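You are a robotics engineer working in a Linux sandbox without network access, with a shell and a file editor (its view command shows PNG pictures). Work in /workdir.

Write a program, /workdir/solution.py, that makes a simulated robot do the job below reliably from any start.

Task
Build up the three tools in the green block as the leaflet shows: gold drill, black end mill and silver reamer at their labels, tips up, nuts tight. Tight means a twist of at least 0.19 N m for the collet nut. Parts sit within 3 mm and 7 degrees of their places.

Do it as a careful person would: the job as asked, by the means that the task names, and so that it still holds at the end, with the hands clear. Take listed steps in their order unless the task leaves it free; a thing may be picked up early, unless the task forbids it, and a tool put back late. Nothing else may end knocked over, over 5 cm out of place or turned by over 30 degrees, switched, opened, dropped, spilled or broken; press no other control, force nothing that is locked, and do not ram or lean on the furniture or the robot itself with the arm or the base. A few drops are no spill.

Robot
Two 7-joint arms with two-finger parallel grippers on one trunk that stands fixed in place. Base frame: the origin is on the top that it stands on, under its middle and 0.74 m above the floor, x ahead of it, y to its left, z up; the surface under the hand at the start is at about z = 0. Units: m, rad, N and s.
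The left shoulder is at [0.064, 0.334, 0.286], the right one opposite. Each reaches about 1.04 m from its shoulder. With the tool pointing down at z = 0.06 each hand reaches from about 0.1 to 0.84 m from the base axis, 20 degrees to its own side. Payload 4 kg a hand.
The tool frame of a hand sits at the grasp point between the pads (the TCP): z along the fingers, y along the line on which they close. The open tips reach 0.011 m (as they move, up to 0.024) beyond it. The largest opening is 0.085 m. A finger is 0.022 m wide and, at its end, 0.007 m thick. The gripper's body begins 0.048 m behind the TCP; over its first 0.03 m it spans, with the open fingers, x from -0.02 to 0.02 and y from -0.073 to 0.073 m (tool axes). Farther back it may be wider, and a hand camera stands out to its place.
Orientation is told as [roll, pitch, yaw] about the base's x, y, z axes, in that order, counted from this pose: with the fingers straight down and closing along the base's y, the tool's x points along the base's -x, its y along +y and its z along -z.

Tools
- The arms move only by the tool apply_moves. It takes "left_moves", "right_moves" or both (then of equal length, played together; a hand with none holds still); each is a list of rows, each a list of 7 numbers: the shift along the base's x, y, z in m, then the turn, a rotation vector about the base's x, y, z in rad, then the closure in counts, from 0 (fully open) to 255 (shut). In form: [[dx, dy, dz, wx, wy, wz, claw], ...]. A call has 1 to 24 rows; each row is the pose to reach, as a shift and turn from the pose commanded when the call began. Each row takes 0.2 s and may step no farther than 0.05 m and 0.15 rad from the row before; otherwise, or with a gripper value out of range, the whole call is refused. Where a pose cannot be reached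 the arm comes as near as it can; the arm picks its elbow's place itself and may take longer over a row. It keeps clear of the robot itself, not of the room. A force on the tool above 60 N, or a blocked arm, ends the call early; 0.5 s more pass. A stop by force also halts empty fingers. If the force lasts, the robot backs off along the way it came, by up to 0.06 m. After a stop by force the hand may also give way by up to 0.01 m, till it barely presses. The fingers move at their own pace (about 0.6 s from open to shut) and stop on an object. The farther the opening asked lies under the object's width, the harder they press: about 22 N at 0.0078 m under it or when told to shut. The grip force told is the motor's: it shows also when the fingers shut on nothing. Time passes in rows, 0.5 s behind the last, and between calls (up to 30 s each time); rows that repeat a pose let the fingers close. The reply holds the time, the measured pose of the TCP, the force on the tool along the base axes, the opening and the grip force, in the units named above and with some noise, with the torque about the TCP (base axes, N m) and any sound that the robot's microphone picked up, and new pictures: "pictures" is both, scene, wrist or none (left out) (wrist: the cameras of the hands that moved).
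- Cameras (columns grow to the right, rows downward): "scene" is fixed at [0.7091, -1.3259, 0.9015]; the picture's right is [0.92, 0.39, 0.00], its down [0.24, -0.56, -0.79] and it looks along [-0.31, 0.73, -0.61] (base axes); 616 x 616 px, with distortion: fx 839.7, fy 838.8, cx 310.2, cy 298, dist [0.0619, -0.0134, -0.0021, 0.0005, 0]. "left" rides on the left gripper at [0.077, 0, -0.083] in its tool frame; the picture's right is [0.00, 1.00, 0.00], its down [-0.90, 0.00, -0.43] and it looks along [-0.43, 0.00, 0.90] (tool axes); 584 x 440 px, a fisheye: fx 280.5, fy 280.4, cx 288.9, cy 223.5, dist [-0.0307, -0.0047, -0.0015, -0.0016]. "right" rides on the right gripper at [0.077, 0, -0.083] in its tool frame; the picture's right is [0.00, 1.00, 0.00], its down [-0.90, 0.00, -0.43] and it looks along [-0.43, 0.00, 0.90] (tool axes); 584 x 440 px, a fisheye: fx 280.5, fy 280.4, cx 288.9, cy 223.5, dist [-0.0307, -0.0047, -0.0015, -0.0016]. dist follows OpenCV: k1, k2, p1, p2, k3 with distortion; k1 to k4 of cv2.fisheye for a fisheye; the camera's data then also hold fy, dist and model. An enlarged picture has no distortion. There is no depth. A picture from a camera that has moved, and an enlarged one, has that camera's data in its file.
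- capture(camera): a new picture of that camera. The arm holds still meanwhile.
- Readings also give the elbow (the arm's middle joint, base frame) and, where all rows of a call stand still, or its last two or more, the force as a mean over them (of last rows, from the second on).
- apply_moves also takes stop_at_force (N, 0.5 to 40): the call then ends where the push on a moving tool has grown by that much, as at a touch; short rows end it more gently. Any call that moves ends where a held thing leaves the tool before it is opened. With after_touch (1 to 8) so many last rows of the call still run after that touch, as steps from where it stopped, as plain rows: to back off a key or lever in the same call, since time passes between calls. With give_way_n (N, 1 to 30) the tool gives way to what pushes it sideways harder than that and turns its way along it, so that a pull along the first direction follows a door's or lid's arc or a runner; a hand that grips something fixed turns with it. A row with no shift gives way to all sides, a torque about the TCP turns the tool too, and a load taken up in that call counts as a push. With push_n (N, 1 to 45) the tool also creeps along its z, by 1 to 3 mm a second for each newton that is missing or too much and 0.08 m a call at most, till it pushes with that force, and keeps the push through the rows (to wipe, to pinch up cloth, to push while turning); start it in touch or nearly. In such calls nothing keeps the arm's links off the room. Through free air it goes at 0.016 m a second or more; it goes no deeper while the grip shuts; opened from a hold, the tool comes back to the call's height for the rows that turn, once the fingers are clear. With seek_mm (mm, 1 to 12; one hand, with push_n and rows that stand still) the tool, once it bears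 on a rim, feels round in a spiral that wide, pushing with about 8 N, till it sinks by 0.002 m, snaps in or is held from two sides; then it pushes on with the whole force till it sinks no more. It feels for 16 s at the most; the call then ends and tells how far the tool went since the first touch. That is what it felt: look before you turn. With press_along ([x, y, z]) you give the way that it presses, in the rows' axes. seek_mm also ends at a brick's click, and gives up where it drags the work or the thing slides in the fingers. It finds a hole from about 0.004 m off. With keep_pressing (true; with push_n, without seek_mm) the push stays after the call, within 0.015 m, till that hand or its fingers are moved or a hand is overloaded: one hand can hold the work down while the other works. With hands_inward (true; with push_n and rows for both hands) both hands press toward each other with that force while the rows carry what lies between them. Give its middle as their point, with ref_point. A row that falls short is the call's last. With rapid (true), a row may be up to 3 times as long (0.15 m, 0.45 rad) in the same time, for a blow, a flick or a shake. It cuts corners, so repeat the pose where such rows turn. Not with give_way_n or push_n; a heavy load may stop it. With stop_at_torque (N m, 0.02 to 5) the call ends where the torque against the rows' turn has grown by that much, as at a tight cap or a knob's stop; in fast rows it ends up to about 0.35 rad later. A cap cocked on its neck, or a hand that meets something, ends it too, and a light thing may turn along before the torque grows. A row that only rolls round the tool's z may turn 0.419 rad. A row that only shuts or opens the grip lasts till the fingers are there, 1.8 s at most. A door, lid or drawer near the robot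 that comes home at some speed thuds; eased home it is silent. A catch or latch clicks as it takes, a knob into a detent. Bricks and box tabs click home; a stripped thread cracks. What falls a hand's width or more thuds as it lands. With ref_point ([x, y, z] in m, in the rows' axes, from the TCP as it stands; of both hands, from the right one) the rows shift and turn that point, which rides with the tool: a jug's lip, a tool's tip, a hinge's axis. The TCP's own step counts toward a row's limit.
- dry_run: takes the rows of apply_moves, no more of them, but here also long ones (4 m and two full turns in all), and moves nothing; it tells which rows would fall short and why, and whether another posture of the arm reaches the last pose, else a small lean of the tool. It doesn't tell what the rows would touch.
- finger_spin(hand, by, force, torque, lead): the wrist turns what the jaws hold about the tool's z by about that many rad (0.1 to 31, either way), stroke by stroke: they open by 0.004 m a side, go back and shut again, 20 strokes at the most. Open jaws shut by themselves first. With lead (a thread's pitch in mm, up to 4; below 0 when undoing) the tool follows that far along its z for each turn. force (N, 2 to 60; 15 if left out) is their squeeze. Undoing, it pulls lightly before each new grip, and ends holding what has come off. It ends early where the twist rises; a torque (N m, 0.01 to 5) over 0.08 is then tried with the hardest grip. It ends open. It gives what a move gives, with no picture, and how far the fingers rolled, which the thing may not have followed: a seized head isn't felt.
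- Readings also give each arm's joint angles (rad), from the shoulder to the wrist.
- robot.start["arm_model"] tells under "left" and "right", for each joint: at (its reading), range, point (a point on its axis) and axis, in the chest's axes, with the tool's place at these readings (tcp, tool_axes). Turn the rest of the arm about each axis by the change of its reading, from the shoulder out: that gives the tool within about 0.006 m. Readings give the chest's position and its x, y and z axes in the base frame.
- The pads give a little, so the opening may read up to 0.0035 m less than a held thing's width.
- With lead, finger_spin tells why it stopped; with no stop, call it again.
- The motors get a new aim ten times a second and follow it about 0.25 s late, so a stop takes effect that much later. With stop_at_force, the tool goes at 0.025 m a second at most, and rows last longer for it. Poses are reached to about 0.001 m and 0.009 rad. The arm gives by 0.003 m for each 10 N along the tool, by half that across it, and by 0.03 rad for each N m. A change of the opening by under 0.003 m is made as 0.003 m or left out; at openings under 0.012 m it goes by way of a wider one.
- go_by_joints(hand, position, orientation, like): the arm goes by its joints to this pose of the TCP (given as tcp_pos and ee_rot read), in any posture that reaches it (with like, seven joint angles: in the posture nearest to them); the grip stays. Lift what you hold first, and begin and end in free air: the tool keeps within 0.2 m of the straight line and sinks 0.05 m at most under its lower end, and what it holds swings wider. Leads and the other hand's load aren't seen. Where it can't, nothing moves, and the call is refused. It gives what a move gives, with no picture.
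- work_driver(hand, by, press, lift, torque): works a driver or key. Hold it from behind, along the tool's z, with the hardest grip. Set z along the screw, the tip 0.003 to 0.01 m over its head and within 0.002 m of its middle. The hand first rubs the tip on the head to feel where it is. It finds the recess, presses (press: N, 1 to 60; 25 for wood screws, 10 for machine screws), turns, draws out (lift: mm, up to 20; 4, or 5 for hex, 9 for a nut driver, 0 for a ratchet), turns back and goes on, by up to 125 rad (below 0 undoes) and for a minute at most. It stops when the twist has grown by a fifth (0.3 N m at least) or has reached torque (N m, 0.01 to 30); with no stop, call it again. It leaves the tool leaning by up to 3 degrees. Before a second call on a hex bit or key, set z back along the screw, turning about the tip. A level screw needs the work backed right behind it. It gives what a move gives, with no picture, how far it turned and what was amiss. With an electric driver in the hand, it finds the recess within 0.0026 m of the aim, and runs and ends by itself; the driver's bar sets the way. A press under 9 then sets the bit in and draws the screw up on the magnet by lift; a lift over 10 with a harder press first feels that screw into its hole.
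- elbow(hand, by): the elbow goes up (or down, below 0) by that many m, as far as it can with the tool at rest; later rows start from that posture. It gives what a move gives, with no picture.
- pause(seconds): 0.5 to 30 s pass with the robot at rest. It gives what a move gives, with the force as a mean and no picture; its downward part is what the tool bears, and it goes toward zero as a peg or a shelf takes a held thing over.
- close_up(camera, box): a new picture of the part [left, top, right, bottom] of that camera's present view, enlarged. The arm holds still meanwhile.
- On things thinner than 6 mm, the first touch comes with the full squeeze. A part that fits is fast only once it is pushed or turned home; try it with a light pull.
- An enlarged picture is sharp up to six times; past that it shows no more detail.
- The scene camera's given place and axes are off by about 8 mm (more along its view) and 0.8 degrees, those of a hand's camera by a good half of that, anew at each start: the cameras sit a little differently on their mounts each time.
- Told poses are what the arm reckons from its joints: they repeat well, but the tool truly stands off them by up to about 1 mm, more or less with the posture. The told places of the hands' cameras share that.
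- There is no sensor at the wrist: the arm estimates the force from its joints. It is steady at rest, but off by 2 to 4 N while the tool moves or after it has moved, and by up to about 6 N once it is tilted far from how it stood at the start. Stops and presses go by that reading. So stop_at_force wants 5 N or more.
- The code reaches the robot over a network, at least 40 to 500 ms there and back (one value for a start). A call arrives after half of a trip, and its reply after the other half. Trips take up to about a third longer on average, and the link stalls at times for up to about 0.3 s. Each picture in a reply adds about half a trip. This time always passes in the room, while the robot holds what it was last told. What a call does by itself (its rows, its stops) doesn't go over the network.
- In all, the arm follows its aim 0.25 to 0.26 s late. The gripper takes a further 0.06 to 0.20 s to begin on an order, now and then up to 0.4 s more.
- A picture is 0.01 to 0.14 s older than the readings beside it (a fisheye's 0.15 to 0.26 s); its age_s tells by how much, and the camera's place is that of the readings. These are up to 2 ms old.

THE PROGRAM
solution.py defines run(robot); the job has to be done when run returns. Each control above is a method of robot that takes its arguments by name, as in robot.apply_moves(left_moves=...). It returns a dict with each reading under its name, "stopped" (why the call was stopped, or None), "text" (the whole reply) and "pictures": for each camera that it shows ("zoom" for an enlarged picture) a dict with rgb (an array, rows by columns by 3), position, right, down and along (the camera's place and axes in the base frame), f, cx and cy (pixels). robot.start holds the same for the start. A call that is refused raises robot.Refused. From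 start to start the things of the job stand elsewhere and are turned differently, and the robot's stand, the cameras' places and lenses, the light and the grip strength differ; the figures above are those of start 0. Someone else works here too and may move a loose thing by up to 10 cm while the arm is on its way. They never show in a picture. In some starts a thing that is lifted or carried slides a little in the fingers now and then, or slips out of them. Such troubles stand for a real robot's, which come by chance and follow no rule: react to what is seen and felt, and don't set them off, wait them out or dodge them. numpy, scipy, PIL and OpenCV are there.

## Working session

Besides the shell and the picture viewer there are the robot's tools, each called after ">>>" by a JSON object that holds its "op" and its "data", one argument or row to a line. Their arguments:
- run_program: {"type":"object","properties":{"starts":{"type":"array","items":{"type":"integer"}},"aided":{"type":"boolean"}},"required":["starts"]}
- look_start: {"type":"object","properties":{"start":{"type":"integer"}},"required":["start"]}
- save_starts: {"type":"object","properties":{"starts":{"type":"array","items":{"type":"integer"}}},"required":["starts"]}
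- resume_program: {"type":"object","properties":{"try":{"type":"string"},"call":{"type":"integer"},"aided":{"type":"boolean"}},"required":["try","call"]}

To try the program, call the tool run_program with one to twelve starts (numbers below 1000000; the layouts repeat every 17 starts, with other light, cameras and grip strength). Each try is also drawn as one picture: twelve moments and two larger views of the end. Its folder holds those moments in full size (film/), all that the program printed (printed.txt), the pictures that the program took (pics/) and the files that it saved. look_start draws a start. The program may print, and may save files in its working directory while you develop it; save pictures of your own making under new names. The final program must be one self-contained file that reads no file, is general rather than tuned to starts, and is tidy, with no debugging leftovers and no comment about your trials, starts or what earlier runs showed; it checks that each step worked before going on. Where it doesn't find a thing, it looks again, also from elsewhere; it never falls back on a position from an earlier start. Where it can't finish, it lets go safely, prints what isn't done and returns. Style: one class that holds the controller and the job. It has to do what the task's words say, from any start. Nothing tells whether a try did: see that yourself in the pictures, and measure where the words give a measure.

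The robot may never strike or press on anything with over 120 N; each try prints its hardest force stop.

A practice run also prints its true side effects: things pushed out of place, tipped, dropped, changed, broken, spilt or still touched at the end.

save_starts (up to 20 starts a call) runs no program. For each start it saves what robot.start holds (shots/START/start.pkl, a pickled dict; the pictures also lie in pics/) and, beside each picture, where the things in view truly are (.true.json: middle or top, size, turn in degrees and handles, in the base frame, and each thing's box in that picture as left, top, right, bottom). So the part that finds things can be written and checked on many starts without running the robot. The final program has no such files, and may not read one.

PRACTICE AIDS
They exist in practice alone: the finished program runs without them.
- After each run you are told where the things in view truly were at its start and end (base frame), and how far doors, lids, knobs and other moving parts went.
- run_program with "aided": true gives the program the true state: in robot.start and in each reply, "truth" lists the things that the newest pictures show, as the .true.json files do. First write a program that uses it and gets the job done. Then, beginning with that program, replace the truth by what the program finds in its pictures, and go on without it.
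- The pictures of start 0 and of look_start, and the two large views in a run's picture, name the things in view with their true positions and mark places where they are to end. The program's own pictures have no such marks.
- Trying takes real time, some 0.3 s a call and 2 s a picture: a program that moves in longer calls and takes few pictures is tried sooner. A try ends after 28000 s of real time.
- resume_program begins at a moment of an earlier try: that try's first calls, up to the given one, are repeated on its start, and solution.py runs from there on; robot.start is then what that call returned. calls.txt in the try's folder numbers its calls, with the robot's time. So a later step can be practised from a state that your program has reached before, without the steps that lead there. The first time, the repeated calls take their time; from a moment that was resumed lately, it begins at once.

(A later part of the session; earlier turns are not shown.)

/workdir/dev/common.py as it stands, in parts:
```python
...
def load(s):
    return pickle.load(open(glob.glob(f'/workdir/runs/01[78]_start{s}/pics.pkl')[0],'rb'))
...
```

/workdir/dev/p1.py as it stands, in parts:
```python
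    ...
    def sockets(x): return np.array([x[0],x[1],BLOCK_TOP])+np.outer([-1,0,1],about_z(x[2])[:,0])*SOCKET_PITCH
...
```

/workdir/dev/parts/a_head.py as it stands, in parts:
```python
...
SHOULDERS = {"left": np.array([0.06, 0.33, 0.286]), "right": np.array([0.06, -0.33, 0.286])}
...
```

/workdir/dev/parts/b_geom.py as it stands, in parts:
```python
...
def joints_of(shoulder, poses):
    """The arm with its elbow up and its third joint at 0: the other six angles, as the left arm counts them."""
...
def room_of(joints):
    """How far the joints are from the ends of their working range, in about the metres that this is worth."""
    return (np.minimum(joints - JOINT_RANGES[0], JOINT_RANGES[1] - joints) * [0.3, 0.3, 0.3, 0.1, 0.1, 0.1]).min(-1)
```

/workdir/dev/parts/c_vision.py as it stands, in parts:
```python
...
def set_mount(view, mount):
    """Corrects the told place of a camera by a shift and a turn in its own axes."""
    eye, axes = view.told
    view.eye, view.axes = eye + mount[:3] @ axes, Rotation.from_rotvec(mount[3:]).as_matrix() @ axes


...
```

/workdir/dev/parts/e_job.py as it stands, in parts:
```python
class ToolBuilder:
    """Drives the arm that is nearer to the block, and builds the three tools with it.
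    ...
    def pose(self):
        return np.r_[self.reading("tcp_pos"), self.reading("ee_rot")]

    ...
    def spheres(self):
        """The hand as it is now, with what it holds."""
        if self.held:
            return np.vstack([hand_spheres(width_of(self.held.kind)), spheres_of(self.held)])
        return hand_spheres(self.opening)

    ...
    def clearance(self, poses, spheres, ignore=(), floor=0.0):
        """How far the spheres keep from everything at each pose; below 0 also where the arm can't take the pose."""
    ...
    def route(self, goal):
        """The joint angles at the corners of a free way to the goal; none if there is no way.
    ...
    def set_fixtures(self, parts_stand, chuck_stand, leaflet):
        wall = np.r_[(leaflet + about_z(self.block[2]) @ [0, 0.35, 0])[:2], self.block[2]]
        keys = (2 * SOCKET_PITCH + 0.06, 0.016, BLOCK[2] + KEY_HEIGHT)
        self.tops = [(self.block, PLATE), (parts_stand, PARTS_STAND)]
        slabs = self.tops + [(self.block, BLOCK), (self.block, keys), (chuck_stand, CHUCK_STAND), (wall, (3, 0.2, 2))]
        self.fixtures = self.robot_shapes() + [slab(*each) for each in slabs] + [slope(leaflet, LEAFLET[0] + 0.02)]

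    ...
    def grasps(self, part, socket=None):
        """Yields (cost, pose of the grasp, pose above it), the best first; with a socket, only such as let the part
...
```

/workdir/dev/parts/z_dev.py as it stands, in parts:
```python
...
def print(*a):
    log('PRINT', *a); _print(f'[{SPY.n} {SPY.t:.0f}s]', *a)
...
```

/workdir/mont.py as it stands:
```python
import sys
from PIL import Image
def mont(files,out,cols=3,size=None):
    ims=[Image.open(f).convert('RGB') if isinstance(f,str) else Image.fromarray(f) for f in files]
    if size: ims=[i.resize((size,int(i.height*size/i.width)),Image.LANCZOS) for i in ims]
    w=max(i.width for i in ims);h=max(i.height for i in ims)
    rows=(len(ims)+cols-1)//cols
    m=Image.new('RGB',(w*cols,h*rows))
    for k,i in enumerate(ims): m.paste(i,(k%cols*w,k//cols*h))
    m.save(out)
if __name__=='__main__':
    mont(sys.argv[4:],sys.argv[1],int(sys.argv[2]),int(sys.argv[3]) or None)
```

```bash
cd /workdir; for s in 2 4 5 6 9 10; do echo "== $s"; grep -E 'dead|PRINT|=====' runs/024_start$s/log.txt | sed -E 's/mid \[[^]]*\]//; s/score [0-9.]+//; s/ [0-9]+r\]/]/' | awk '/dead/{printf "   %s\n", $0; next} {print}' | cut -c1-120 | head -62; done
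```

```text
== 2
[1 0s] ===== take_stock []
[59 96s] ===== install ['chuck', 0.0]
   [69 113s] dead chuck  tilt 0.4  ERR [-1.1 -1.2 -0.2] true tilt 1 slot err -2
   [72 116s] dead chuck  tilt 0.1  ERR [-0.6 -0.2 -0.1] true tilt 0 slot err -2
[77 128s] ===== install ['chuck', -0.095]
   [85 144s] dead chuck  tilt 0.3  ERR [-0.4  0.9 -0.2] true tilt 0 slot err 4
   [88 147s] dead chuck  tilt 0.2  ERR [-0.4 -0.  -0.7] true tilt 1 slot err 4
[93 159s] PRINT Once more: the chuck sits too high.
   [103 172s] dead chuck  tilt 0.3  ERR [-1.2 -0.5 -2.8] true tilt 2 slot err 33
   [106 175s] dead chuck  tilt 0.3  ERR [-1.4  0.3 -3. ] true tilt 2 slot err 33
[111 187s] PRINT Once more: the chuck sits too high.
[120 198s] PRINT Once more: the chuck has slipped out of the fingers.
[371 776s] PRINT Once more: can't find: chuck.
[578 1257s] PRINT Once more: can't find: chuck.
[828 1835s] PRINT Once more: can't find: chuck.
[1047 2308s] PRINT Once more: can't find: chuck.
[1240 2781s] PRINT Stopped: can't find: chuck.
[1240 2781s] PRINT Not done for the mill: collet, cutter, nut, tightening.
[1240 2781s] PRINT Not done for the drill: chuck, collet, cutter, nut, tightening.
[1240 2781s] PRINT Not done for the reamer: chuck, collet, cutter, nut, tightening.
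[1242 2844s] PRINT real 4146 pics 381 MB 269
== 4
[1 0s] ===== take_stock []
[64 130s] ===== install ['chuck', 0.0]
   [73 145s] dead chuck  tilt 0.3  ERR [ 0.1 -0.7  0. ] true tilt 0 slot err 2
   [76 149s] dead chuck  tilt 0.4  ERR [-0.6 -0.3 -0.2] true tilt 1 slot err 2
[81 162s] ===== install ['chuck', -0.095]
   [89 180s] dead chuck  tilt 0.1  ERR [-0.1  0.2  0.2] true tilt 0 slot err 1
   [92 188s] dead chuck  tilt 0.1  ERR [0.3 0.3 1.3] true tilt 0 slot err 5
[97 201s] PRINT Once more: the chuck sits too high.
   [107 215s] dead chuck  tilt 0.2  ERR [-0.9 -0.7  0.8] true tilt 0 slot err -1
   [110 217s] dead chuck  tilt 0.1  ERR [-0.3 -1.   0.5] true tilt 0 slot err -1
[115 230s] ===== install ['chuck', 0.095]
   [126 250s] dead collet  tilt 0.1  ERR [-1.3  0.8  0.5] true tilt 0
[126 250s] PRINT Once more: there is no room to put the collet down.
[127 251s] PRINT Once more: there is no room to put the collet down.
[128 252s] PRINT Once more: there is no room to put the collet down.
[129 253s] PRINT Once more: there is no room to put the collet down.
[130 254s] PRINT Once more: there is no room to put the collet down.
[131 255s] PRINT Once more: there is no room to put the collet down.
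[132 256s] PRINT Once more: there is no room to put the collet down.
[133 257s] PRINT Stopped: there is no room to put the collet down.
[133 257s] PRINT Not done for the mill: collet, cutter, nut, tightening.
[133 257s] PRINT Not done for the drill: collet, cutter, nut, tightening.
[133 257s] PRINT Not done for the reamer: chuck, collet, cutter, nut, tightening.
[138 272s] PRINT real 394 pics 44 MB 255
== 5
[1 0s] ===== take_stock []
[65 149s] ===== install ['chuck', 0.0]
   [74 165s] dead chuck  tilt 0.1  ERR [ 0.1 -0.8  0.5] true tilt 0 slot err 3
   [77 169s] dead chuck  tilt 0.3  ERR [ 0.3 -0.8 -0.6] true tilt 0 slot err 3
[84 189s] ===== install ['chuck', -0.095]
   [92 206s] dead chuck  tilt 0.3  ERR [-0.2  0.3  0.1] true tilt 0 slot err 2
   [96 213s] dead chuck  tilt 0.1  ERR [-0.6 -0.8  0.3] true tilt 1 slot err 2
[101 227s] ===== install ['chuck', 0.095]
   [109 246s] dead chuck  tilt 0.0  ERR [-1.   1.5 -0.2] true tilt 0 slot err 2
   [112 249s] dead chuck  tilt 0.2  ERR [-0.8  0.7  0.3] true tilt 0 slot err 2
[117 264s] ===== install ['collet', 0.0]
   [126 281s] dead collet  tilt 0.4  ERR [-0.1  0.6  0.2] true tilt 0
   [129 284s] dead collet  tilt 0.1  ERR [-1.2  0.1  0.3] true tilt 1
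[135 302s] ===== install ['collet', -0.095]
   [143 320s] dead collet  tilt 0.1  ERR [0.6 0.5 0.3] true tilt 0
   [147 325s] dead collet  tilt 0.3  ERR [-0.3  1.3 -0.1] true tilt 1
[152 337s] ===== install ['collet', 0.095]
   [160 357s] dead collet  tilt 82.8  ERR [-0.4  0.4 -0.3] true tilt 82
[167 389s] PRINT Once more: the collet could not be taken as it lay.
   [179 413s] dead collet  tilt 82.5  ERR [ 1.   0.  -0.4] true tilt 82
   [185 426s] dead collet  tilt 0.4  ERR [-1.1  1.  -1.5] true tilt 0
[192 442s] ===== install ['mill', 0.0]
   [201 459s] dead mill  tilt 0.3  ERR [-0.4  0.2  0. ] true tilt 0
   [204 464s] dead mill  tilt 0.2  ERR [0.  0.5 0.4] true tilt 0
[209 476s] ===== install ['drill', -0.095]
   [217 491s] dead drill  tilt 0.2  ERR [0.7 0.8 0.1] true tilt 0
   [220 495s] dead drill  tilt 0.2  ERR [-0.2  0.3  0. ] true tilt 0
[225 508s] ===== install ['reamer', 0.095]
   [234 524s] dead reamer  tilt 0.1  ERR [ 0.5  0.5 -0.2] true tilt 0
   [237 527s] dead reamer  tilt 0.3  ERR [-0.7  0.4 -0.5] true tilt 0
[242 540s] ===== install ['nut', 0.0]
   [251 558s] dead nut  tilt 0.1  ERR [0.2 0.7 0.5] true tilt 0
   [255 564s] dead nut  tilt 0.1  ERR [-0.4  0.4 -0.3] true tilt 0
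[260 577s] ===== install ['nut', -0.095]
   [269 595s] dead nut  tilt 0.2  ERR [ 0.3  0.1 -0.5] true tilt 0
   [273 601s] dead nut  tilt 0.1  ERR [-0.2 -0.4 -0.3] true tilt 0
[278 613s] ===== install ['nut', 0.095]
   [286 630s] dead nut  tilt 0.1  ERR [ 0.6 -0.4 -0.2] true tilt 0
   [290 635s] dead nut  tilt 0.2  ERR [-0.4  0.6 -0.1] true tilt 0
[295 648s] PRINT The three tools are built and their nuts are tight.
[297 652s] PRINT real 953 pics 86 MB 241
== 6
[1 0s] ===== take_stock []
[58 109s] ===== install ['chuck', 0.0]
   [68 129s] dead chuck  tilt 0.1  ERR [ 0.  -0.7 -1. ] true tilt 1 slot err -2
[69 131s] PRINT Once more: the chuck has slipped out of the fingers.
   [124 240s] dead chuck  tilt 0.3  ERR [ 0.8 -0.4  0.1] true tilt 0 slot err -2
   [128 245s] dead chuck  tilt 0.1  ERR [ 1.5 -2.   0. ] true tilt 0 slot err -2
[133 259s] ===== install ['chuck', -0.095]
   [141 278s] dead chuck  tilt 0.1  ERR [-1.2  0.5 -0.3] true tilt 0 slot err -6
   [145 285s] dead chuck  tilt 0.0  ERR [ 0.7 -1.2 -0.4] true tilt 1 slot err -6
[150 298s] PRINT Once more: the chuck sits too high.
   [160 314s] dead chuck  tilt 0.2  ERR [-0.6 -0.  -2.8] true tilt 3 slot err 0
   [163 316s] dead chuck  tilt 0.2  ERR [-0.4  0.5 -2.2] true tilt 3 slot err 0
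[168 329s] ===== install ['chuck', 0.095]
   [176 346s] dead chuck  tilt 90.4  ERR [-3.6  0.7  4.3] true tilt 83
   [179 355s] dead chuck  tilt 0.3  ERR [-0.4 -2.7 -4.5] true tilt 2 slot err 5
[186 373s] PRINT Once more: the chuck sits too high.
   [197 387s] dead chuck  tilt 0.1  ERR [-1.3  1.6  7.1] true tilt 2 slot err -4
   [200 389s] dead chuck  tilt 0.1  ERR [-0.7  1.5  7.2] true tilt 2 slot err -3
[202 397s] PRINT Once more: the chuck does not go in.
   [206 400s] dead chuck  tilt 0.2  ERR [-0.8  1.3  8.1] true tilt 2 slot err -3
[208 408s] PRINT Once more: the chuck does not go in.
   [212 410s] dead chuck  tilt 0.3  ERR [-1.3  1.8  7.1] true tilt 2 slot err -3
[214 418s] PRINT Once more: the chuck does not go in.
   [218 421s] dead chuck  tilt 0.1  ERR [-1.2  1.3  7.4] true tilt 2 slot err -3
[220 429s] PRINT Once more: the chuck does not go in.
   [224 432s] dead chuck  tilt 0.3  ERR [-1.   1.2  7.4] true tilt 2 slot err -3
[226 440s] PRINT Once more: the chuck does not go in.
   [230 442s] dead chuck  tilt 0.2  ERR [-1.8  1.5  6.8] true tilt 1 slot err -3
[232 450s] PRINT Once more: the chuck does not go in.
   [236 453s] dead chuck  tilt 0.2  ERR [-1.3  1.9  7.6] true tilt 1 slot err -3
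[238 461s] PRINT Stopped: the chuck does not go in.
[238 461s] PRINT Not done for the mill: collet, cutter, nut, tightening.
[238 461s] PRINT Not done for the drill: collet, cutter, nut, tightening.
[238 461s] PRINT Not done for the reamer: chuck, collet, cutter, nut, tightening.
[243 480s] PRINT real 677 pics 77 MB 261
== 9
[1 0s] ===== take_stock []
[59 100s] ===== install ['chuck', 0.0]
   [69 116s] dead chuck  tilt 0.2  ERR [-0.1  0.9 -0.6] true tilt 0 slot err -1
   [72 118s] dead chuck  tilt 0.2  ERR [ 0.6  0.3 -0.6] true tilt 0 slot err -1
[77 131s] ===== install ['chuck', -0.095]
   [85 152s] dead chuck  tilt 72.8  ERR [ -3.5 -11.   15.2] true tilt 43
   [89 162s] dead chuck  tilt 0.2  ERR [-0.6 -0.6 -1.8] true tilt 4 slot err -2
[94 175s] ===== install ['chuck', 0.095]
[101 189s] PRINT Once more: the chuck has slipped out of the fingers.
   [181 337s] dead chuck  tilt 90.0  ERR [-1.6  0.1 12.1] true tilt 73
[188 372s] PRINT Once more: the chuck could not be taken as it lay.
   [198 392s] dead chuck  tilt 73.2  ERR [4.8 2.7 9.2] true tilt 47
   [202 399s] dead chuck  tilt 0.3  ERR [-1.2  1.6 -2.3] true tilt 4 slot err 4
   [205 401s] dead chuck  tilt 0.2  ERR [ 1.5 -0.8 -0.7] true tilt 0 slot err 4
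[210 414s] ===== install ['collet', 0.0]
   [219 429s] dead collet  tilt 0.1  ERR [ 0.   0.  -0.1] true tilt 0
   [222 433s] dead collet  tilt 0.1  ERR [-0.3  1.3 -0.1] true tilt 0
[227 443s] ===== install ['collet', -0.095]
   [235 459s] dead collet  tilt 0.1  ERR [ 0.   0.2 -0. ] true tilt 0
   [240 463s] dead collet  tilt 0.0  ERR [-0.3  0.  -0.2] true tilt 0
[245 473s] ===== install ['collet', 0.095]
[245 473s] PRINT Once more: the collet is out of reach.
[248 477s] PRINT Once more: the collet is out of reach.
[251 481s] PRINT Once more: the collet is out of reach.
[254 484s] PRINT Once more: the collet is out of reach.
[257 488s] PRINT Once more: the collet is out of reach.
[260 491s] PRINT Once more: the collet is out of reach.
[263 495s] PRINT Once more: the collet is out of reach.
[266 498s] PRINT Stopped: the collet is out of reach.
[266 498s] PRINT Not done for the mill: cutter, nut, tightening.
[266 498s] PRINT Not done for the drill: cutter, nut, tightening.
[266 498s] PRINT Not done for the reamer: collet, cutter, nut, tightening.
[269 501s] PRINT real 762 pics 80 MB 269
== 10
[1 0s] ===== take_stock []
[77 137s] ===== install ['chuck', 0.0]
   [86 154s] dead chuck  tilt 0.1  ERR [-0.5  0.9 -0.3] true tilt 0 slot err 0
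   [89 157s] dead chuck  tilt 0.2  ERR [-0.4  0.2  0.2] true tilt 0 slot err 0
[94 171s] ===== install ['chuck', -0.095]
   [102 188s] dead chuck  tilt 0.2  ERR [-0.4  0.9  0.1] true tilt 0 slot err -4
   [106 193s] dead chuck  tilt 0.2  ERR [ 0.4  0.2 -0. ] true tilt 0 slot err -4
[111 206s] ===== install ['chuck', 0.095]
[120 224s] PRINT Once more: the fingers did not get hold of the chuck.
[126 231s] PRINT Once more: the chuck is no longer where it was.
   [191 359s] dead chuck  tilt 73.0  ERR [0.8 0.5 4.8] true tilt 67
[197 389s] PRINT Once more: the chuck could not be taken as it lay.
[203 399s] PRINT Once more: the chuck is no longer where it was.
   [272 527s] dead chuck  tilt 89.7  ERR [2.  0.1 0.3] true tilt 90
   [277 537s] dead chuck  tilt 0.2  ERR [ 1.5  0.9 -1.9] true tilt 1 slot err 1
[284 555s] ===== install ['collet', 0.0]
   [293 572s] dead collet  tilt 0.2  ERR [ 1.   0.  -0.7] true tilt 0
   [296 576s] dead collet  tilt 0.2  ERR [ 0.1  0.1 -0.7] true tilt 0
[301 587s] ===== install ['collet', -0.095]
   [309 602s] dead collet  tilt 0.1  ERR [-0.5  0.2 -0.2] true tilt 0
   [312 605s] dead collet  tilt 0.3  ERR [-0.5 -0.1 -0.4] true tilt 0
[315 617s] PRINT Once more: the collet does not go in.
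   [319 619s] dead collet  tilt 0.2  ERR [ 0.7  1.5 -1.1] true tilt 9
[324 630s] ===== install ['collet', 0.095]
   [333 646s] dead collet  tilt 0.1  ERR [ 0.5  0.  -0.1] true tilt 0
   [336 648s] dead collet  tilt 0.1  ERR [0.4 0.9 0.1] true tilt 0
[341 659s] ===== install ['mill', 0.0]
   [350 674s] dead mill  tilt 0.2  ERR [ 0.   0.1 -0.1] true tilt 0
   [353 678s] dead mill  tilt 0.2  ERR [ 0.2 -0.1  0.1] true tilt 0
[358 690s] ===== install ['drill', -0.095]
   [366 703s] dead drill  tilt 0.0  ERR [ 0.1 -0.4 -0. ] true tilt 0
   [369 707s] dead drill  tilt 0.3  ERR [-0.9 -0.  -0.3] true tilt 0
[374 718s] ===== install ['reamer', 0.095]
   [383 733s] dead reamer  tilt 0.2  ERR [-1.  -0.6 11.4] true tilt 1
   [386 736s] dead reamer  tilt 0.2  ERR [-0.3  0.2 10.8] true tilt 1
[389 760s] PRINT Once more: the reamer does not go in.
   [393 762s] dead reamer  tilt 0.2  ERR [-2.4 -2.5 10.2] true tilt 6
[396 782s] PRINT Once more: the reamer does not go in.
   [400 784s] dead reamer  tilt 0.1  ERR [-1.2 -0.7  9.7] true tilt 1
[403 799s] PRINT Once more: the reamer does not go in.
   [407 801s] dead reamer  tilt 0.1  ERR [-1.9 -1.1  9.5] true tilt 2
[410 814s] PRINT Once more: the reamer does not go in.
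   [414 817s] dead reamer  tilt 0.1  ERR [-1.2 -0.4  8.6] true tilt 1
[417 829s] PRINT Once more: the reamer does not go in.
   [421 832s] dead reamer  tilt 0.2  ERR [-0.9 -0.8  8.5] true tilt 1
[424 849s] PRINT Once more: the reamer does not go in.
   [428 851s] dead reamer  tilt 0.3  ERR [-0.8  0.3  8.4] true tilt 3
[431 876s] PRINT Once more: the reamer does not go in.
   [435 878s] dead reamer  tilt 0.1  ERR [-1.5 -1.2  7.7] true tilt 0
[438 890s] PRINT Stopped: the reamer does not go in.
[438 890s] PRINT Not done for the mill: nut, tightening.
[438 890s] PRINT Not done for the drill: nut, tightening.
[438 890s] PRINT Not done for the reamer: cutter, nut, tightening.
[443 904s] PRINT real 1431 pics 116 MB 263
```

```bash
cd /workdir; for s in 0 7; do awk '/===== install/{p=1} p' runs/024_start$s/log.txt | head -12 | cut -c1-420; grep -E 'fixtures' runs/024_start$s/log.txt; done; echo; grep -A14 'install \[.collet., 0.095' runs/024_start9/log.txt | cut -c1-400;  grep -E 'fixtures' runs/024_start9/log.txt; echo; grep -A24 'install \[.chuck., 0.095' runs/024_start4/log.txt | cut -c1-300; grep fixtures runs/024_start4/log.txt
```

```text
[58 108s 180r] ===== install ['chuck', 0.0]
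[58 108s 181r] take chuck mid [0.1863 0.0085 0.049 ] tilt 0.0 score 0.43 ERR [-0.7 -0.5  0. ] true tilt 0 slot err -1 socket 0.0
[59 111s 183r]     apply 2  [ 0.6292 -0.5863  0.1482] [ 0.005 -0.174  3.136] F [ 0.  -2.   0.8] Tz 0.18 w 0.0437 0.1 q [-0.4   1.04 -0.02  0.68  0.09  1.58  0.37] 
[59 111s 203r] seen collet mid [ 0.6165 -0.5933  0.0111] tilt 82.5 score 0.19 ERR [-9.5 -7.3 -6.9] true tilt 0
[59 111s 203r] take chuck mid [0.1863 0.0085 0.049 ] tilt 0.0 score 0.43 ERR [-0.7 -0.5  0. ] true tilt 0 slot err -1 socket None
[59 111s 225r] seen collet mid [ 0.6165 -0.5933  0.0111] tilt 82.5 score 0.19 ERR [-9.5 -7.3 -6.9] true tilt 0
[59 111s 225r] PRINT Once more: the chuck is out of reach.
[60 141s 245r]     apply 2  [ 0.6292 -0.5863  0.1482] [ 0.005 -0.174  3.136] F [ 0.  -1.9  0.9] Tz 0.19 w 0.0497 0.1 q [-0.4   1.04 -0.02  0.68  0.09  1.58  0.37] 
[61 142s 247r]     apply 1  [ 0.6292 -0.5863  0.1482] [ 0.005 -0.174  3.136] F [ 0.  -1.9  0.9] Tz 0.19 w 0.0497 0.0 q [-0.4   1.04 -0.02  0.68  0.09  1.58  0.37] 
[61 142s 247r] take chuck mid [0.1863 0.0085 0.049 ] tilt 0.0 score 0.43 ERR [-0.7 -0.5  0. ] true tilt 0 slot err -1 socket 0.0
[62 144s 249r]     apply 2  [ 0.6292 -0.5862  0.1481] [ 0.005 -0.174  3.136] F [ 0.  -2.   0.9] Tz 0.18 w 0.0437 0.1 q [-0.4   1.04 -0.02  0.68  0.09  1.58  0.37] 
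[62 144s 266r] seen collet mid [ 0.6165 -0.5933  0.0111] tilt 82.5 score 0.19 ERR [-9.5 -7.3 -6.9] true tilt 0
[22 31s 64r] fixtures [ 0.2968 -0.2687  5.5005] [ 0.0073 -0.0018 -0.0044 -0.0093  0.0076  0.0049] (array([ 0.4697, -0.5204,  5.6967]), array([ 0.0695, -0.0989,  8.6387]), array([ 0.4917, -0.163 ,  5.6786]))
[81 118s 216r] ===== install ['chuck', 0.0]
[81 118s 219r] take chuck mid [0.5868 0.3586 0.049 ] tilt 0.0 score 0.43 ERR [-1.2  0.6  0. ] true tilt 0 slot err 2 socket 0.0
[82 122s 221r]     apply 2  [-0.0651 -0.0767  0.2172] [-0.001 -0.349  1.569] F [ 1.5 -2.3  0.2] Tz -0.11 w 0.0436 0.0 q [ 1.8   0.6  -0.01  1.37 -0.07  1.5  -0.22] 
[82 122s 242r] seen collet mid [-0.0655  0.0284  0.0111] tilt 82.5 score 0.21 ERR [  37.5 -134.6   -6.9] true tilt 0
[82 122s 242r] take chuck mid [0.5868 0.3586 0.049 ] tilt 0.0 score 0.43 ERR [-1.2  0.6  0. ] true tilt 0 slot err 2 socket None
[82 122s 260r] seen collet mid [-0.0655  0.0284  0.0111] tilt 82.5 score 0.21 ERR [  37.5 -134.6   -6.9] true tilt 0
[82 122s 260r] PRINT Once more: the chuck is out of reach.
[83 152s 280r]     apply 2  [-0.0651 -0.0767  0.2171] [-0.001 -0.349  1.569] F [ 1.6 -2.2  0.2] Tz -0.09 w 0.0496 0.0 q [ 1.8   0.6  -0.01  1.37 -0.07  1.5  -0.22] 
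[83 152s 282r] take chuck mid [0.5868 0.3586 0.049 ] tilt 0.0 score 0.43 ERR [-1.2  0.6  0. ] true tilt 0 slot err 2 socket 0.0
[84 154s 284r]     apply 2  [-0.0651 -0.0767  0.2171] [-0.001 -0.349  1.569] F [ 1.6 -2.2  0.3] Tz -0.09 w 0.0436 0.1 q [ 1.8   0.6  -0.01  1.37 -0.07  1.5  -0.22] 
[84 154s 300r] seen collet mid [-0.0655  0.0284  0.0111] tilt 82.5 score 0.21 ERR [  37.5 -134.6   -6.9] true tilt 0
[84 154s 300r] take chuck mid [0.5868 0.3586 0.049 ] tilt 0.0 score 0.43 ERR [-1.2  0.6  0. ] true tilt 0 slot err 2 socket None
[22 30s 63r] fixtures [0.2963 0.2687 3.9286] [ 0.0016 -0.0002  0.0015 -0.0065 -0.002   0.0005] (array([0.097 , 0.1286, 6.9949]), array([0.4654, 0.493 , 7.0634]), array([0.3916, 0.1035, 3.9027]))

[245 473s 731r] ===== install ['collet', 0.095]
[245 473s 731r] take collet mid [ 0.1687 -0.2119  0.0191] tilt 82.5 score 0.37 ERR [-60.3  -9.9 -86.9] true tilt 0 socket 0.095
[245 473s 731r] seen collet mid [ 0.2393 -0.327   0.0175] tilt 0.0 score 0.56 ERR [-57.7 -58.  -88.5] true tilt 0
[245 473s 731r] take collet mid [ 0.1687 -0.2119  0.0191] tilt 82.5 score 0.37 ERR [-60.3  -9.9 -86.9] true tilt 0 socket None
[245 473s 731r] seen collet mid [ 0.2393 -0.327   0.0175] tilt 0.0 score 0.56 ERR [-57.7 -58.  -88.5] true tilt 0
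[245 473s 731r] PRINT Once more: the collet is out of reach.
[246 475s 732r]     apply 2  [ 0.2328 -0.1968  0.1707] [-0.002 -0.347 -2.185] F [ 0.4  0.3 -1.5] Tz 0.06 w 0.042 0.0 q [ 0.7   0.26 -0.05  2.14  0.09  1.09  0.14] 
[247 476s 733r]     apply 1  [ 0.2328 -0.1968  0.1707] [-0.002 -0.347 -2.185] F [ 0.6  0.3 -1.4] Tz 0.05 w 0.042 0.0 q [ 0.7   0.26 -0.05  2.14  0.09  1.09  0.14] 
[247 476s 733r] take collet mid [ 0.1687 -0.2119  0.0191] tilt 82.5 score 0.37 ERR [-60.3  -9.9 -86.9] true tilt 0 socket 0.095
[248 477s 735r]     apply 2  [ 0.2328 -0.1968  0.1707] [-0.002 -0.347 -2.185] F [ 0.4  0.3 -1.3] Tz 0.05 w 0.036 0.1 q [ 0.7   0.26 -0.05  2.14  0.09  1.09  0.14] 
[248 477s 735r] seen collet mid [ 0.2393 -0.327   0.0175] tilt 0.0 score 0.56 ERR [-57.7 -58.  -88.5] true tilt 0
[248 477s 735r] take collet mid [ 0.1687 -0.2119  0.0191] tilt 82.5 score 0.37 ERR [-60.3  -9.9 -86.9] true tilt 0 socket None
[248 477s 735r] seen collet mid [ 0.2393 -0.327   0.0175] tilt 0.0 score 0.56 ERR [-57.7 -58.  -88.5] true tilt 0
[248 477s 735r] PRINT Once more: the collet is out of reach.
[249 479s 736r]     apply 2  [ 0.2328 -0.1968  0.1707] [-0.002 -0.347 -2.185] F [ 0.6  0.3 -1.4] Tz 0.04 w 0.042 0.1 q [ 0.7   0.26 -0.05  2.14  0.09  1.09  0.14] 
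[22 28s 61r] fixtures [ 0.2969 -0.2675  5.4967] [-0.0028  0.0017 -0.0014 -0.0061  0.0114  0.0001] (array([ 0.5027, -0.4095,  8.6486]), array([ 0.1152, -0.1232,  6.0767]), array([ 0.3894, -0.0489,  5.4179]))
[119 226s 353r] fixtures [ 0.2971 -0.2676  5.4959] [-0.0018  0.001  -0.0015 -0.0042  0.0141 -0.0008] (array([ 0.5009, -0.4095,  5.526 ]), array([ 0.115 , -0.1241,  6.0857]), array([ 0.3897, -0.0494,  5.4099]))

[115 230s 347r] ===== install ['chuck', 0.095]
[115 230s 347r] take chuck mid [ 0.1442 -0.3553  0.023 ] tilt 90.0 score 0.51 ERR [-1.8 -1.3  0. ] true tilt 90 socket 0.095
[115 230s 347r] seen chuck mid [ 0.1931 -0.2375  0.0711] tilt 0.0 score 0.35 ERR [-0.9 -0.5  8.1] true tilt 0 slot err -16
[115 230s 347r] take chuck mid [ 0.1442 -0.3553  0.023 ] tilt 90.0 score 0.51 ERR [-1.8 -1.3  0. ] true tilt 90 socket None
[116 234s 350r]     go_by 0 off 0.4 dq 0.00 [ 0.1895 -0.3438  0.1802] [-0.398 -0.352 -2.199] F [ 0.1 -0.8  0.5] Tz -0.06 w 0.0432 0.1 q [-0.02  0.22  0.    2.26  0.04  1.18  0.87] 
[117 234s 351r] REFUSED go_by_joints it found no way there; nothing moved
[117 234s 351r] seen chuck mid [ 0.1931 -0.2375  0.0711] tilt 0.0 score 0.35 ERR [-0.9 -0.5  8.1] true tilt 0 slot err -16
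[117 234s 351r] take collet mid [ 0.1732 -0.3761  0.0175] tilt 0.0 score 0.52 ERR [-0.8 -0.1 -0.5] true tilt 0 socket None
[118 235s 352r]     apply 2  [ 0.1897 -0.3443  0.1803] [-0.398 -0.352 -2.197] F [-0.3 -0.8  0. ] Tz -0.04 w 0.036 0.1 q [-0.02  0.22  0.    2.26  0.04  1.18  0.87] 
[119 239s 355r]     go_by 0 off 0.5 dq 0.02 [ 0.1797 -0.3812  0.14  ] [ 0.    -0.523  2.498] F [ 0.  -0.8 -0.4] Tz -0.08 w 0.036 0.1 q [-0.52  0.32  0.02  2.33 -0.07  1.02 -0.05] 
[122 241s 359r]     apply 3  [ 0.18   -0.3799  0.14  ] [ 0.    -0.522  2.501] F [ 0.7 -1.9 -0.4] Tz -0.1 w 0.036 0.0 q [-0.52  0.32  0.02  2.33 -0.07  1.02 -0.05] 
[122 241s 359r] hover collet mid [ 0.173  -0.3757  0.0175] tilt 0.0 score 0.48 ERR [-1.   0.3 -0.5] true tilt 0
[123 245s 362r]     apply 17 {'stop_at_force': 9} [ 0.1784 -0.3806  0.0421] [ 0.    -0.523  2.501] F [-0.1 -1.3  0.7] Tz 0.02 w 0.036 0.2 q [-0.53  0.64  0.01  2.41 -0.1   0.62 -0.  ] 
[124 247s 363r]     apply 2  [ 0.1784 -0.3808  0.0424] [ 0.    -0.524  2.491] F [-0.2 -1.8  0.7] Tz -0.1 w 0.0248 24.9 q [-0.53  0.64  0.01  2.41 -0.1   0.62 -0.  ] 
[125 250s 366r]     apply 11  [ 0.1785 -0.3807  0.1694] [-0.002 -0.524  2.492] F [-0.2 -2.8 -2.9] Tz -0.17 w 0.0248 25.1 q [-0.51  0.24  0.04  2.29 -0.06  1.13 -0.06] 
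[125 250s 366r] seen collet mid [ 0.173  -0.3757  0.0175] tilt 0.0 score 0.48 ERR [-1.   0.3 -0.5] true tilt 0
[125 250s 366r] taken [ 0.1784 -0.3808  0.0424  0.     -0.524   2.491 ] held [0.0148 0.     0.0404] [-0.5003 -0.     -0.8658]
[126 250s 368r] held collet mid [ 0.1718 -0.3756  0.144 ] tilt 0.2 score 0.36 ERR [-2.2  1.4 -0. ] true tilt 0 dfoot [-0.7  0.2  1. ] daxis [ 0.003 -0.003 -0.002] True
[126 250s 368r] dead collet mid [ 0.1727 -0.3762  0.1445] tilt 0.1 score 0.48 ERR [-1.3  0.8  0.5] true tilt 0
[126 250s 368r] PRINT Once more: there is no room to put the collet down.
[127 251s 370r]     apply 1  [ 0.1785 -0.3807  0.1693] [-0.002 -0.524  2.492] F [-0.1 -2.9 -2.9] Tz -0.18 w 0.0248 25.1 q [-0.51  0.24  0.04  2.29 -0.06  1.13 -0.06] 
[127 251s 370r] PRINT Once more: there is no room to put the collet down.
[128 252s 371r]     apply 1  [ 0.1785 -0.3807  0.1693] [-0.002 -0.524  2.492] F [-0.4 -2.8 -3. ] Tz -0.18 w 0.0248 24.5 q [-0.51  0.24  0.04  2.29 -0.06  1.13 -0.06] 
[128 252s 371r] PRINT Once more: there is no room to put the collet down.
[129 253s 372r]     apply 1  [ 0.1785 -0.3807  0.1693] [-0.002 -0.524  2.492] F [-0.2 -2.9 -2.8] Tz -0.17 w 0.0248 24.6 q [-0.51  0.24  0.04  2.29 -0.06  1.13 -0.06] 
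[22 31s 67r] fixtures [ 0.2606 -0.3051  5.4976] [ 0.006   0.0008 -0.0013 -0.0042  0.0007  0.0033] (array([ 0.4117, -0.5868,  5.4357]), array([ 0.0363, -0.1331,  8.6424]), array([ 0.3408, -0.0832,  5.6449]))
```

```bash
cd /workdir/dev; cat mock.py; cat > st.py <<'E'
from common import *
class Null:
    Refused=KeyError; start={}
def state(f,robot=None):
    S=pickle.load(open(f,'rb')); J=ToolBuilder(robot or Null())
    J.readings=S['readings']; J.block,J.mount,J.hand,J.opening=S['block'],S['mount'],S['hand'],S['opening']; J.shoulder=SHOULDERS[J.hand]
    J.camera=SimpleNamespace(told=S['told'],seen=np.ones((440,584)),**S['cam']); set_mount(J.camera,J.mount); J.set_fixtures(*S['places']); J.places=S['places']
    J.loose=[SimpleNamespace(**p) for p in S['loose']]; J.sockets=[SimpleNamespace(**dict(s,stack=[SimpleNamespace(**p) for p in s['stack']])) for s in S['sockets']]; J.stock_known=True
    return J
E
cat > q3.py <<'E'
from st import *
for f in ('../runs/024_start0/state_0058.pkl','../runs/024_start7/state_0081.pkl'):
    J=state(f); J.opening=.043
    p=min([p for p in J.loose if p.kind=='chuck'],key=lambda part: next(J.grasps(part,J.sockets[0]),[np.inf])[0])
    _,g,ab=next(J.grasps(p,J.sockets[0]))
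    sp=J.spheres(); P=np.array([J.pose(),ab]); print(P, joints_of(J.shoulder,P), J.clearance(P,sp,floor=.1), room_of(joints_of(J.shoulder,P)))
    t=time.time(); print(len(J.route(ab)),time.time()-t)
E
python3 q3.py
```

```text
"""kinematic mock: planner feasibility"""
from common import *
import json
LOOK=int(os.environ.get("LOOK",0))
cal=pickle.load(open('cal.pkl','rb')); fix=pickle.load(open('fix.pkl','rb'))
HEAD={(4,'chuck'):[-135],(5,'collet'):[40],(16,'collet'):[-44],(10,'chuck'):[-93]}
def head(s,t):
    if s==9: return -2 if t['yaw']==85 else 44
    return HEAD[s,NAME[t['name']]][0]
def true_parts(s):
    P=[]
    for t in truths(load(s)):
        if t['name'] not in NAME: continue
        k=NAME[t['name']]; tilt=np.radians(t['tilt']); ax=about_z(np.radians(head(s,t)))@[np.sin(tilt),0,np.cos(tilt)] if t['tilt']>5 else UP
        c=np.array(t['centre'])
        c[2]=min(KINDS[k].rests,key=lambda r:abs(r[0]-tilt))[1]+(0.024 if c[2]>.03 and k!='chuck' else 0)
        p=make_part(k,c-ax*length_of(k)/2,ax,0.018 if k in LABELS else 0.)
        if t['tilt']<5: p.slot=about_z(np.radians(t['yaw']))[:,0]
        else: p.slot=frame_along(ax,UP)@about_z(np.random.default_rng(s).uniform(0,3))[:,0]
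        p.score=1; P.append(p)
    return P
class Refused(Exception): pass
class Bot:
    Refused=Refused
    def __init__(b,s): b.start=pickle.load(open(f'/workdir/shots/{s}/start.pkl','rb')); b.t=0; b.n=0; b.log=[]
    def dry_run(b,**k): return {'text':'every row'}
    def elbow(b,**k): return {}
    def go_by_joints(b,hand,position,orientation,like):
        b.t+=2.5; b.n+=1; b.g=getattr(b,'g',0)+1
        return {hand+'_tcp_pos':position,hand+'_ee_rot':orientation,'stopped':None}
    def apply_moves(b,**k):
        J=b.J; rows=np.array(k[J.hand+'_moves']); p=J.pose(); assert 1<=len(rows)<=24
        st=np.diff(rows[:,:3],axis=0,prepend=[[0,0,0]]); R=Rotation.from_rotvec(np.vstack([[0,0,0],rows[:,3:6]])); dr=(R[1:]*R[:-1].inv())
        rv=dr.as_rotvec(); z=tool_axes(p)[:,2]; roll=np.linalg.norm(np.cross(rv,z),axis=1)<1e-3
        if np.linalg.norm(st,axis=1).max()>.05 or (dr.magnitude()>np.where(roll,.419,.15)).any(): raise Refused(f'step {np.linalg.norm(st,axis=1).max()} {dr.magnitude().max()}')
        A=R[-1].as_matrix()@tool_axes(p); e=Rotation.from_matrix(A@FINGERS_DOWN).as_euler('xyz')
        b.t+=.2*len(rows)+.7+(np.linalg.norm(st,axis=1).sum()/.025 if 'stop_at_force' in k else 0); b.n+=1
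        w=FULL_OPENING-rows[-1,6]*METRES_PER_COUNT
        if rows[-1,6]>250: w=J.mockw
        return {J.hand+'_tcp_pos':p[:3]+rows[-1,:3],J.hand+'_ee_rot':e,J.hand+'_gripper_width':w,'stopped':None,J.hand+'_torque':[0,0,0.3*(rows[-1,6]>250)]}
import common
common.refine=lambda part,*a,**k: copy(part)
common.find_slots=lambda c,v: c.slot
common.fit_in_hand=lambda p,v,a: p
class M(ToolBuilder):
    def close_up(J,point,r):
        px,d=J.pixel_of(point)
        if not(20<px[0]<564 and 20<px[1]<420): print('      out of view',px)
        return None
    def sighting(J,name,socket,h):
        p=make_part(name,J.axis_of(socket)+(KINDS[name].seat if len(socket.stack)<4 else .102)*UP); p.score=1; return p
    def take(J,part,socket=None):
        J.mockw=width_of(part.kind)
        if not super().take(part,socket): return False
        P=J.taken_from
        J.note+=' '+f'{part.kind} at {middle_of(part)[:2].round(2)} tilt {np.degrees(np.arccos(part.axis[2])):.0f} rp {np.degrees(P[3:5]).round()} lean {np.degrees(np.arctan2(J.held.axis[0],-J.held.axis[2])):.0f} gap {1e3*J.clearance(P[None],hand_spheres(J.mockw+PLAY))[0]:.1f}'
        return True
    def come_over(J,socket):
        if not super().come_over(socket): return False
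        r=J.placings(J.held,socket,J.pose()[5:])[0]; sl=tool_axes(r[0])@J.held.slot
        J.note2=f" drop {1e3*(J.foot_height(r[0])-KINDS[J.held.kind].seat):.1f} room {room_of(joints_of(J.shoulder,r[0])):.3f}"+(f" slot {np.degrees(wrap(np.arctan2(sl[1],sl[0])-J.block[2],np.pi)):.0f}" if J.held.kind=='chuck' else '')
        return True
def setup(s,cls=M):
    b=Bot(s); J=cls(b); b.J=J; J.block=cal[s][:3]; J.hand='left' if J.block[1]>0 else 'right'; J.shoulder=SHOULDERS[J.hand]
    J.camera=make_view(b.start['pictures'][J.hand]); (eye,axes),pose=J.camera.told,J.pose(); J.camera.told=(eye-pose[:3])@tool_axes(pose),axes@tool_axes(pose); set_mount(J.camera,J.mount)
    F=fix[s]; leaflet=F['leaflet']; wall=np.r_[(leaflet+about_z(J.block[2])@[0,0.35,0])[:2],J.block[2]]
    J.tops=[(J.block,PLATE),(F['collet stand'],PARTS_STAND)]
    J.fixtures=J.robot_shapes()+[slab(p,z) for p,z in J.tops]+[slab(J.block,BLOCK),slab(J.block,(2*SOCKET_PITCH+.06,.016,BLOCK[2]+KEY_HEIGHT)),slab(F['blue holder stand'],CHUCK_STAND),slope(leaflet,LEAFLET[0]+.02),slab(wall,(3,.2,2))]
    J.loose=true_parts(s); J.stock_known=True
    for so in J.sockets: so.cutter=list(LABELS)[round(so.x/SOCKET_PITCH)+1]
    return J
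if __name__=='__main__':
  for s in [int(a) for a in sys.argv[1:]] or STARTS:
    J=setup(s); print('== start',s,J.hand); t0=time.time()
    for p in J.loose*LOOK:
        try: J.look_at(middle_of(p),.06)
        except RuntimeError as e: print('  look',p.kind,p.foot,e)
    print('  looks: sim',round(J.robot.t),'cpu',round(time.time()-t0))
    for step in ("chuck","collet","cutter","nut"):
        for so in J.sockets:
            t0=time.time(); s0=J.robot.t; J.note=J.note2=''
            try:
                J.persist(J.install,so.cutter if step=='cutter' else step,so)
                if step=='nut': st=J.strokes(so)[0]; J.note2+=f' stroke lean {np.degrees(st[0,4]):.0f} n {len(st)}'; J.tighten(so)
                print(f'  {so.x:+.2f}',J.note,J.note2,f'[sim {J.robot.t-s0:.0f} cpu {time.time()-t0:.1f}]')
            except (RuntimeError,Refused) as e:
                print(f'  {so.x:+.2f} FAIL',step,e,J.note,J.note2); k=so.cutter if step=='cutter' else step
                if len(so.stack)<=("chuck","collet","cutter","nut").index(step): so.stack.append(make_part(k,J.axis_of(so)+KINDS[k].seat*UP))
                J.held=None; J.back_off()
    print('  total sim',round(J.robot.t),'calls',J.robot.n,'gos',J.robot.g,flush=True)
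[[ 0.6293 -0.5861  0.1478  0.003  -0.176   3.136 ]
 [ 0.1863  0.0085  0.1368 -0.     -0.     -1.4638]] [[ 0.3889  1.0389  0.6819 -0.0683  1.5831 -0.3788]
 [-1.2136  0.3645  2.0409  0.      0.7361 -0.4642]] [0.0245 0.015 ] [0.0337 0.0586]
0 2.1699330806732178
[[-0.0652 -0.0766  0.2173 -0.001  -0.349   1.569 ]
 [ 0.5868  0.3586  0.1368 -0.     -0.     -2.8601]] [[ 1.8113  0.6032  1.3747 -0.0802  1.5039 -0.2195]
 [-0.0542  0.6728  1.4653  0.      1.0035 -0.2273]] [0.0294 0.015 ] [0.0416 0.0854]
0 2.299844980239868
```

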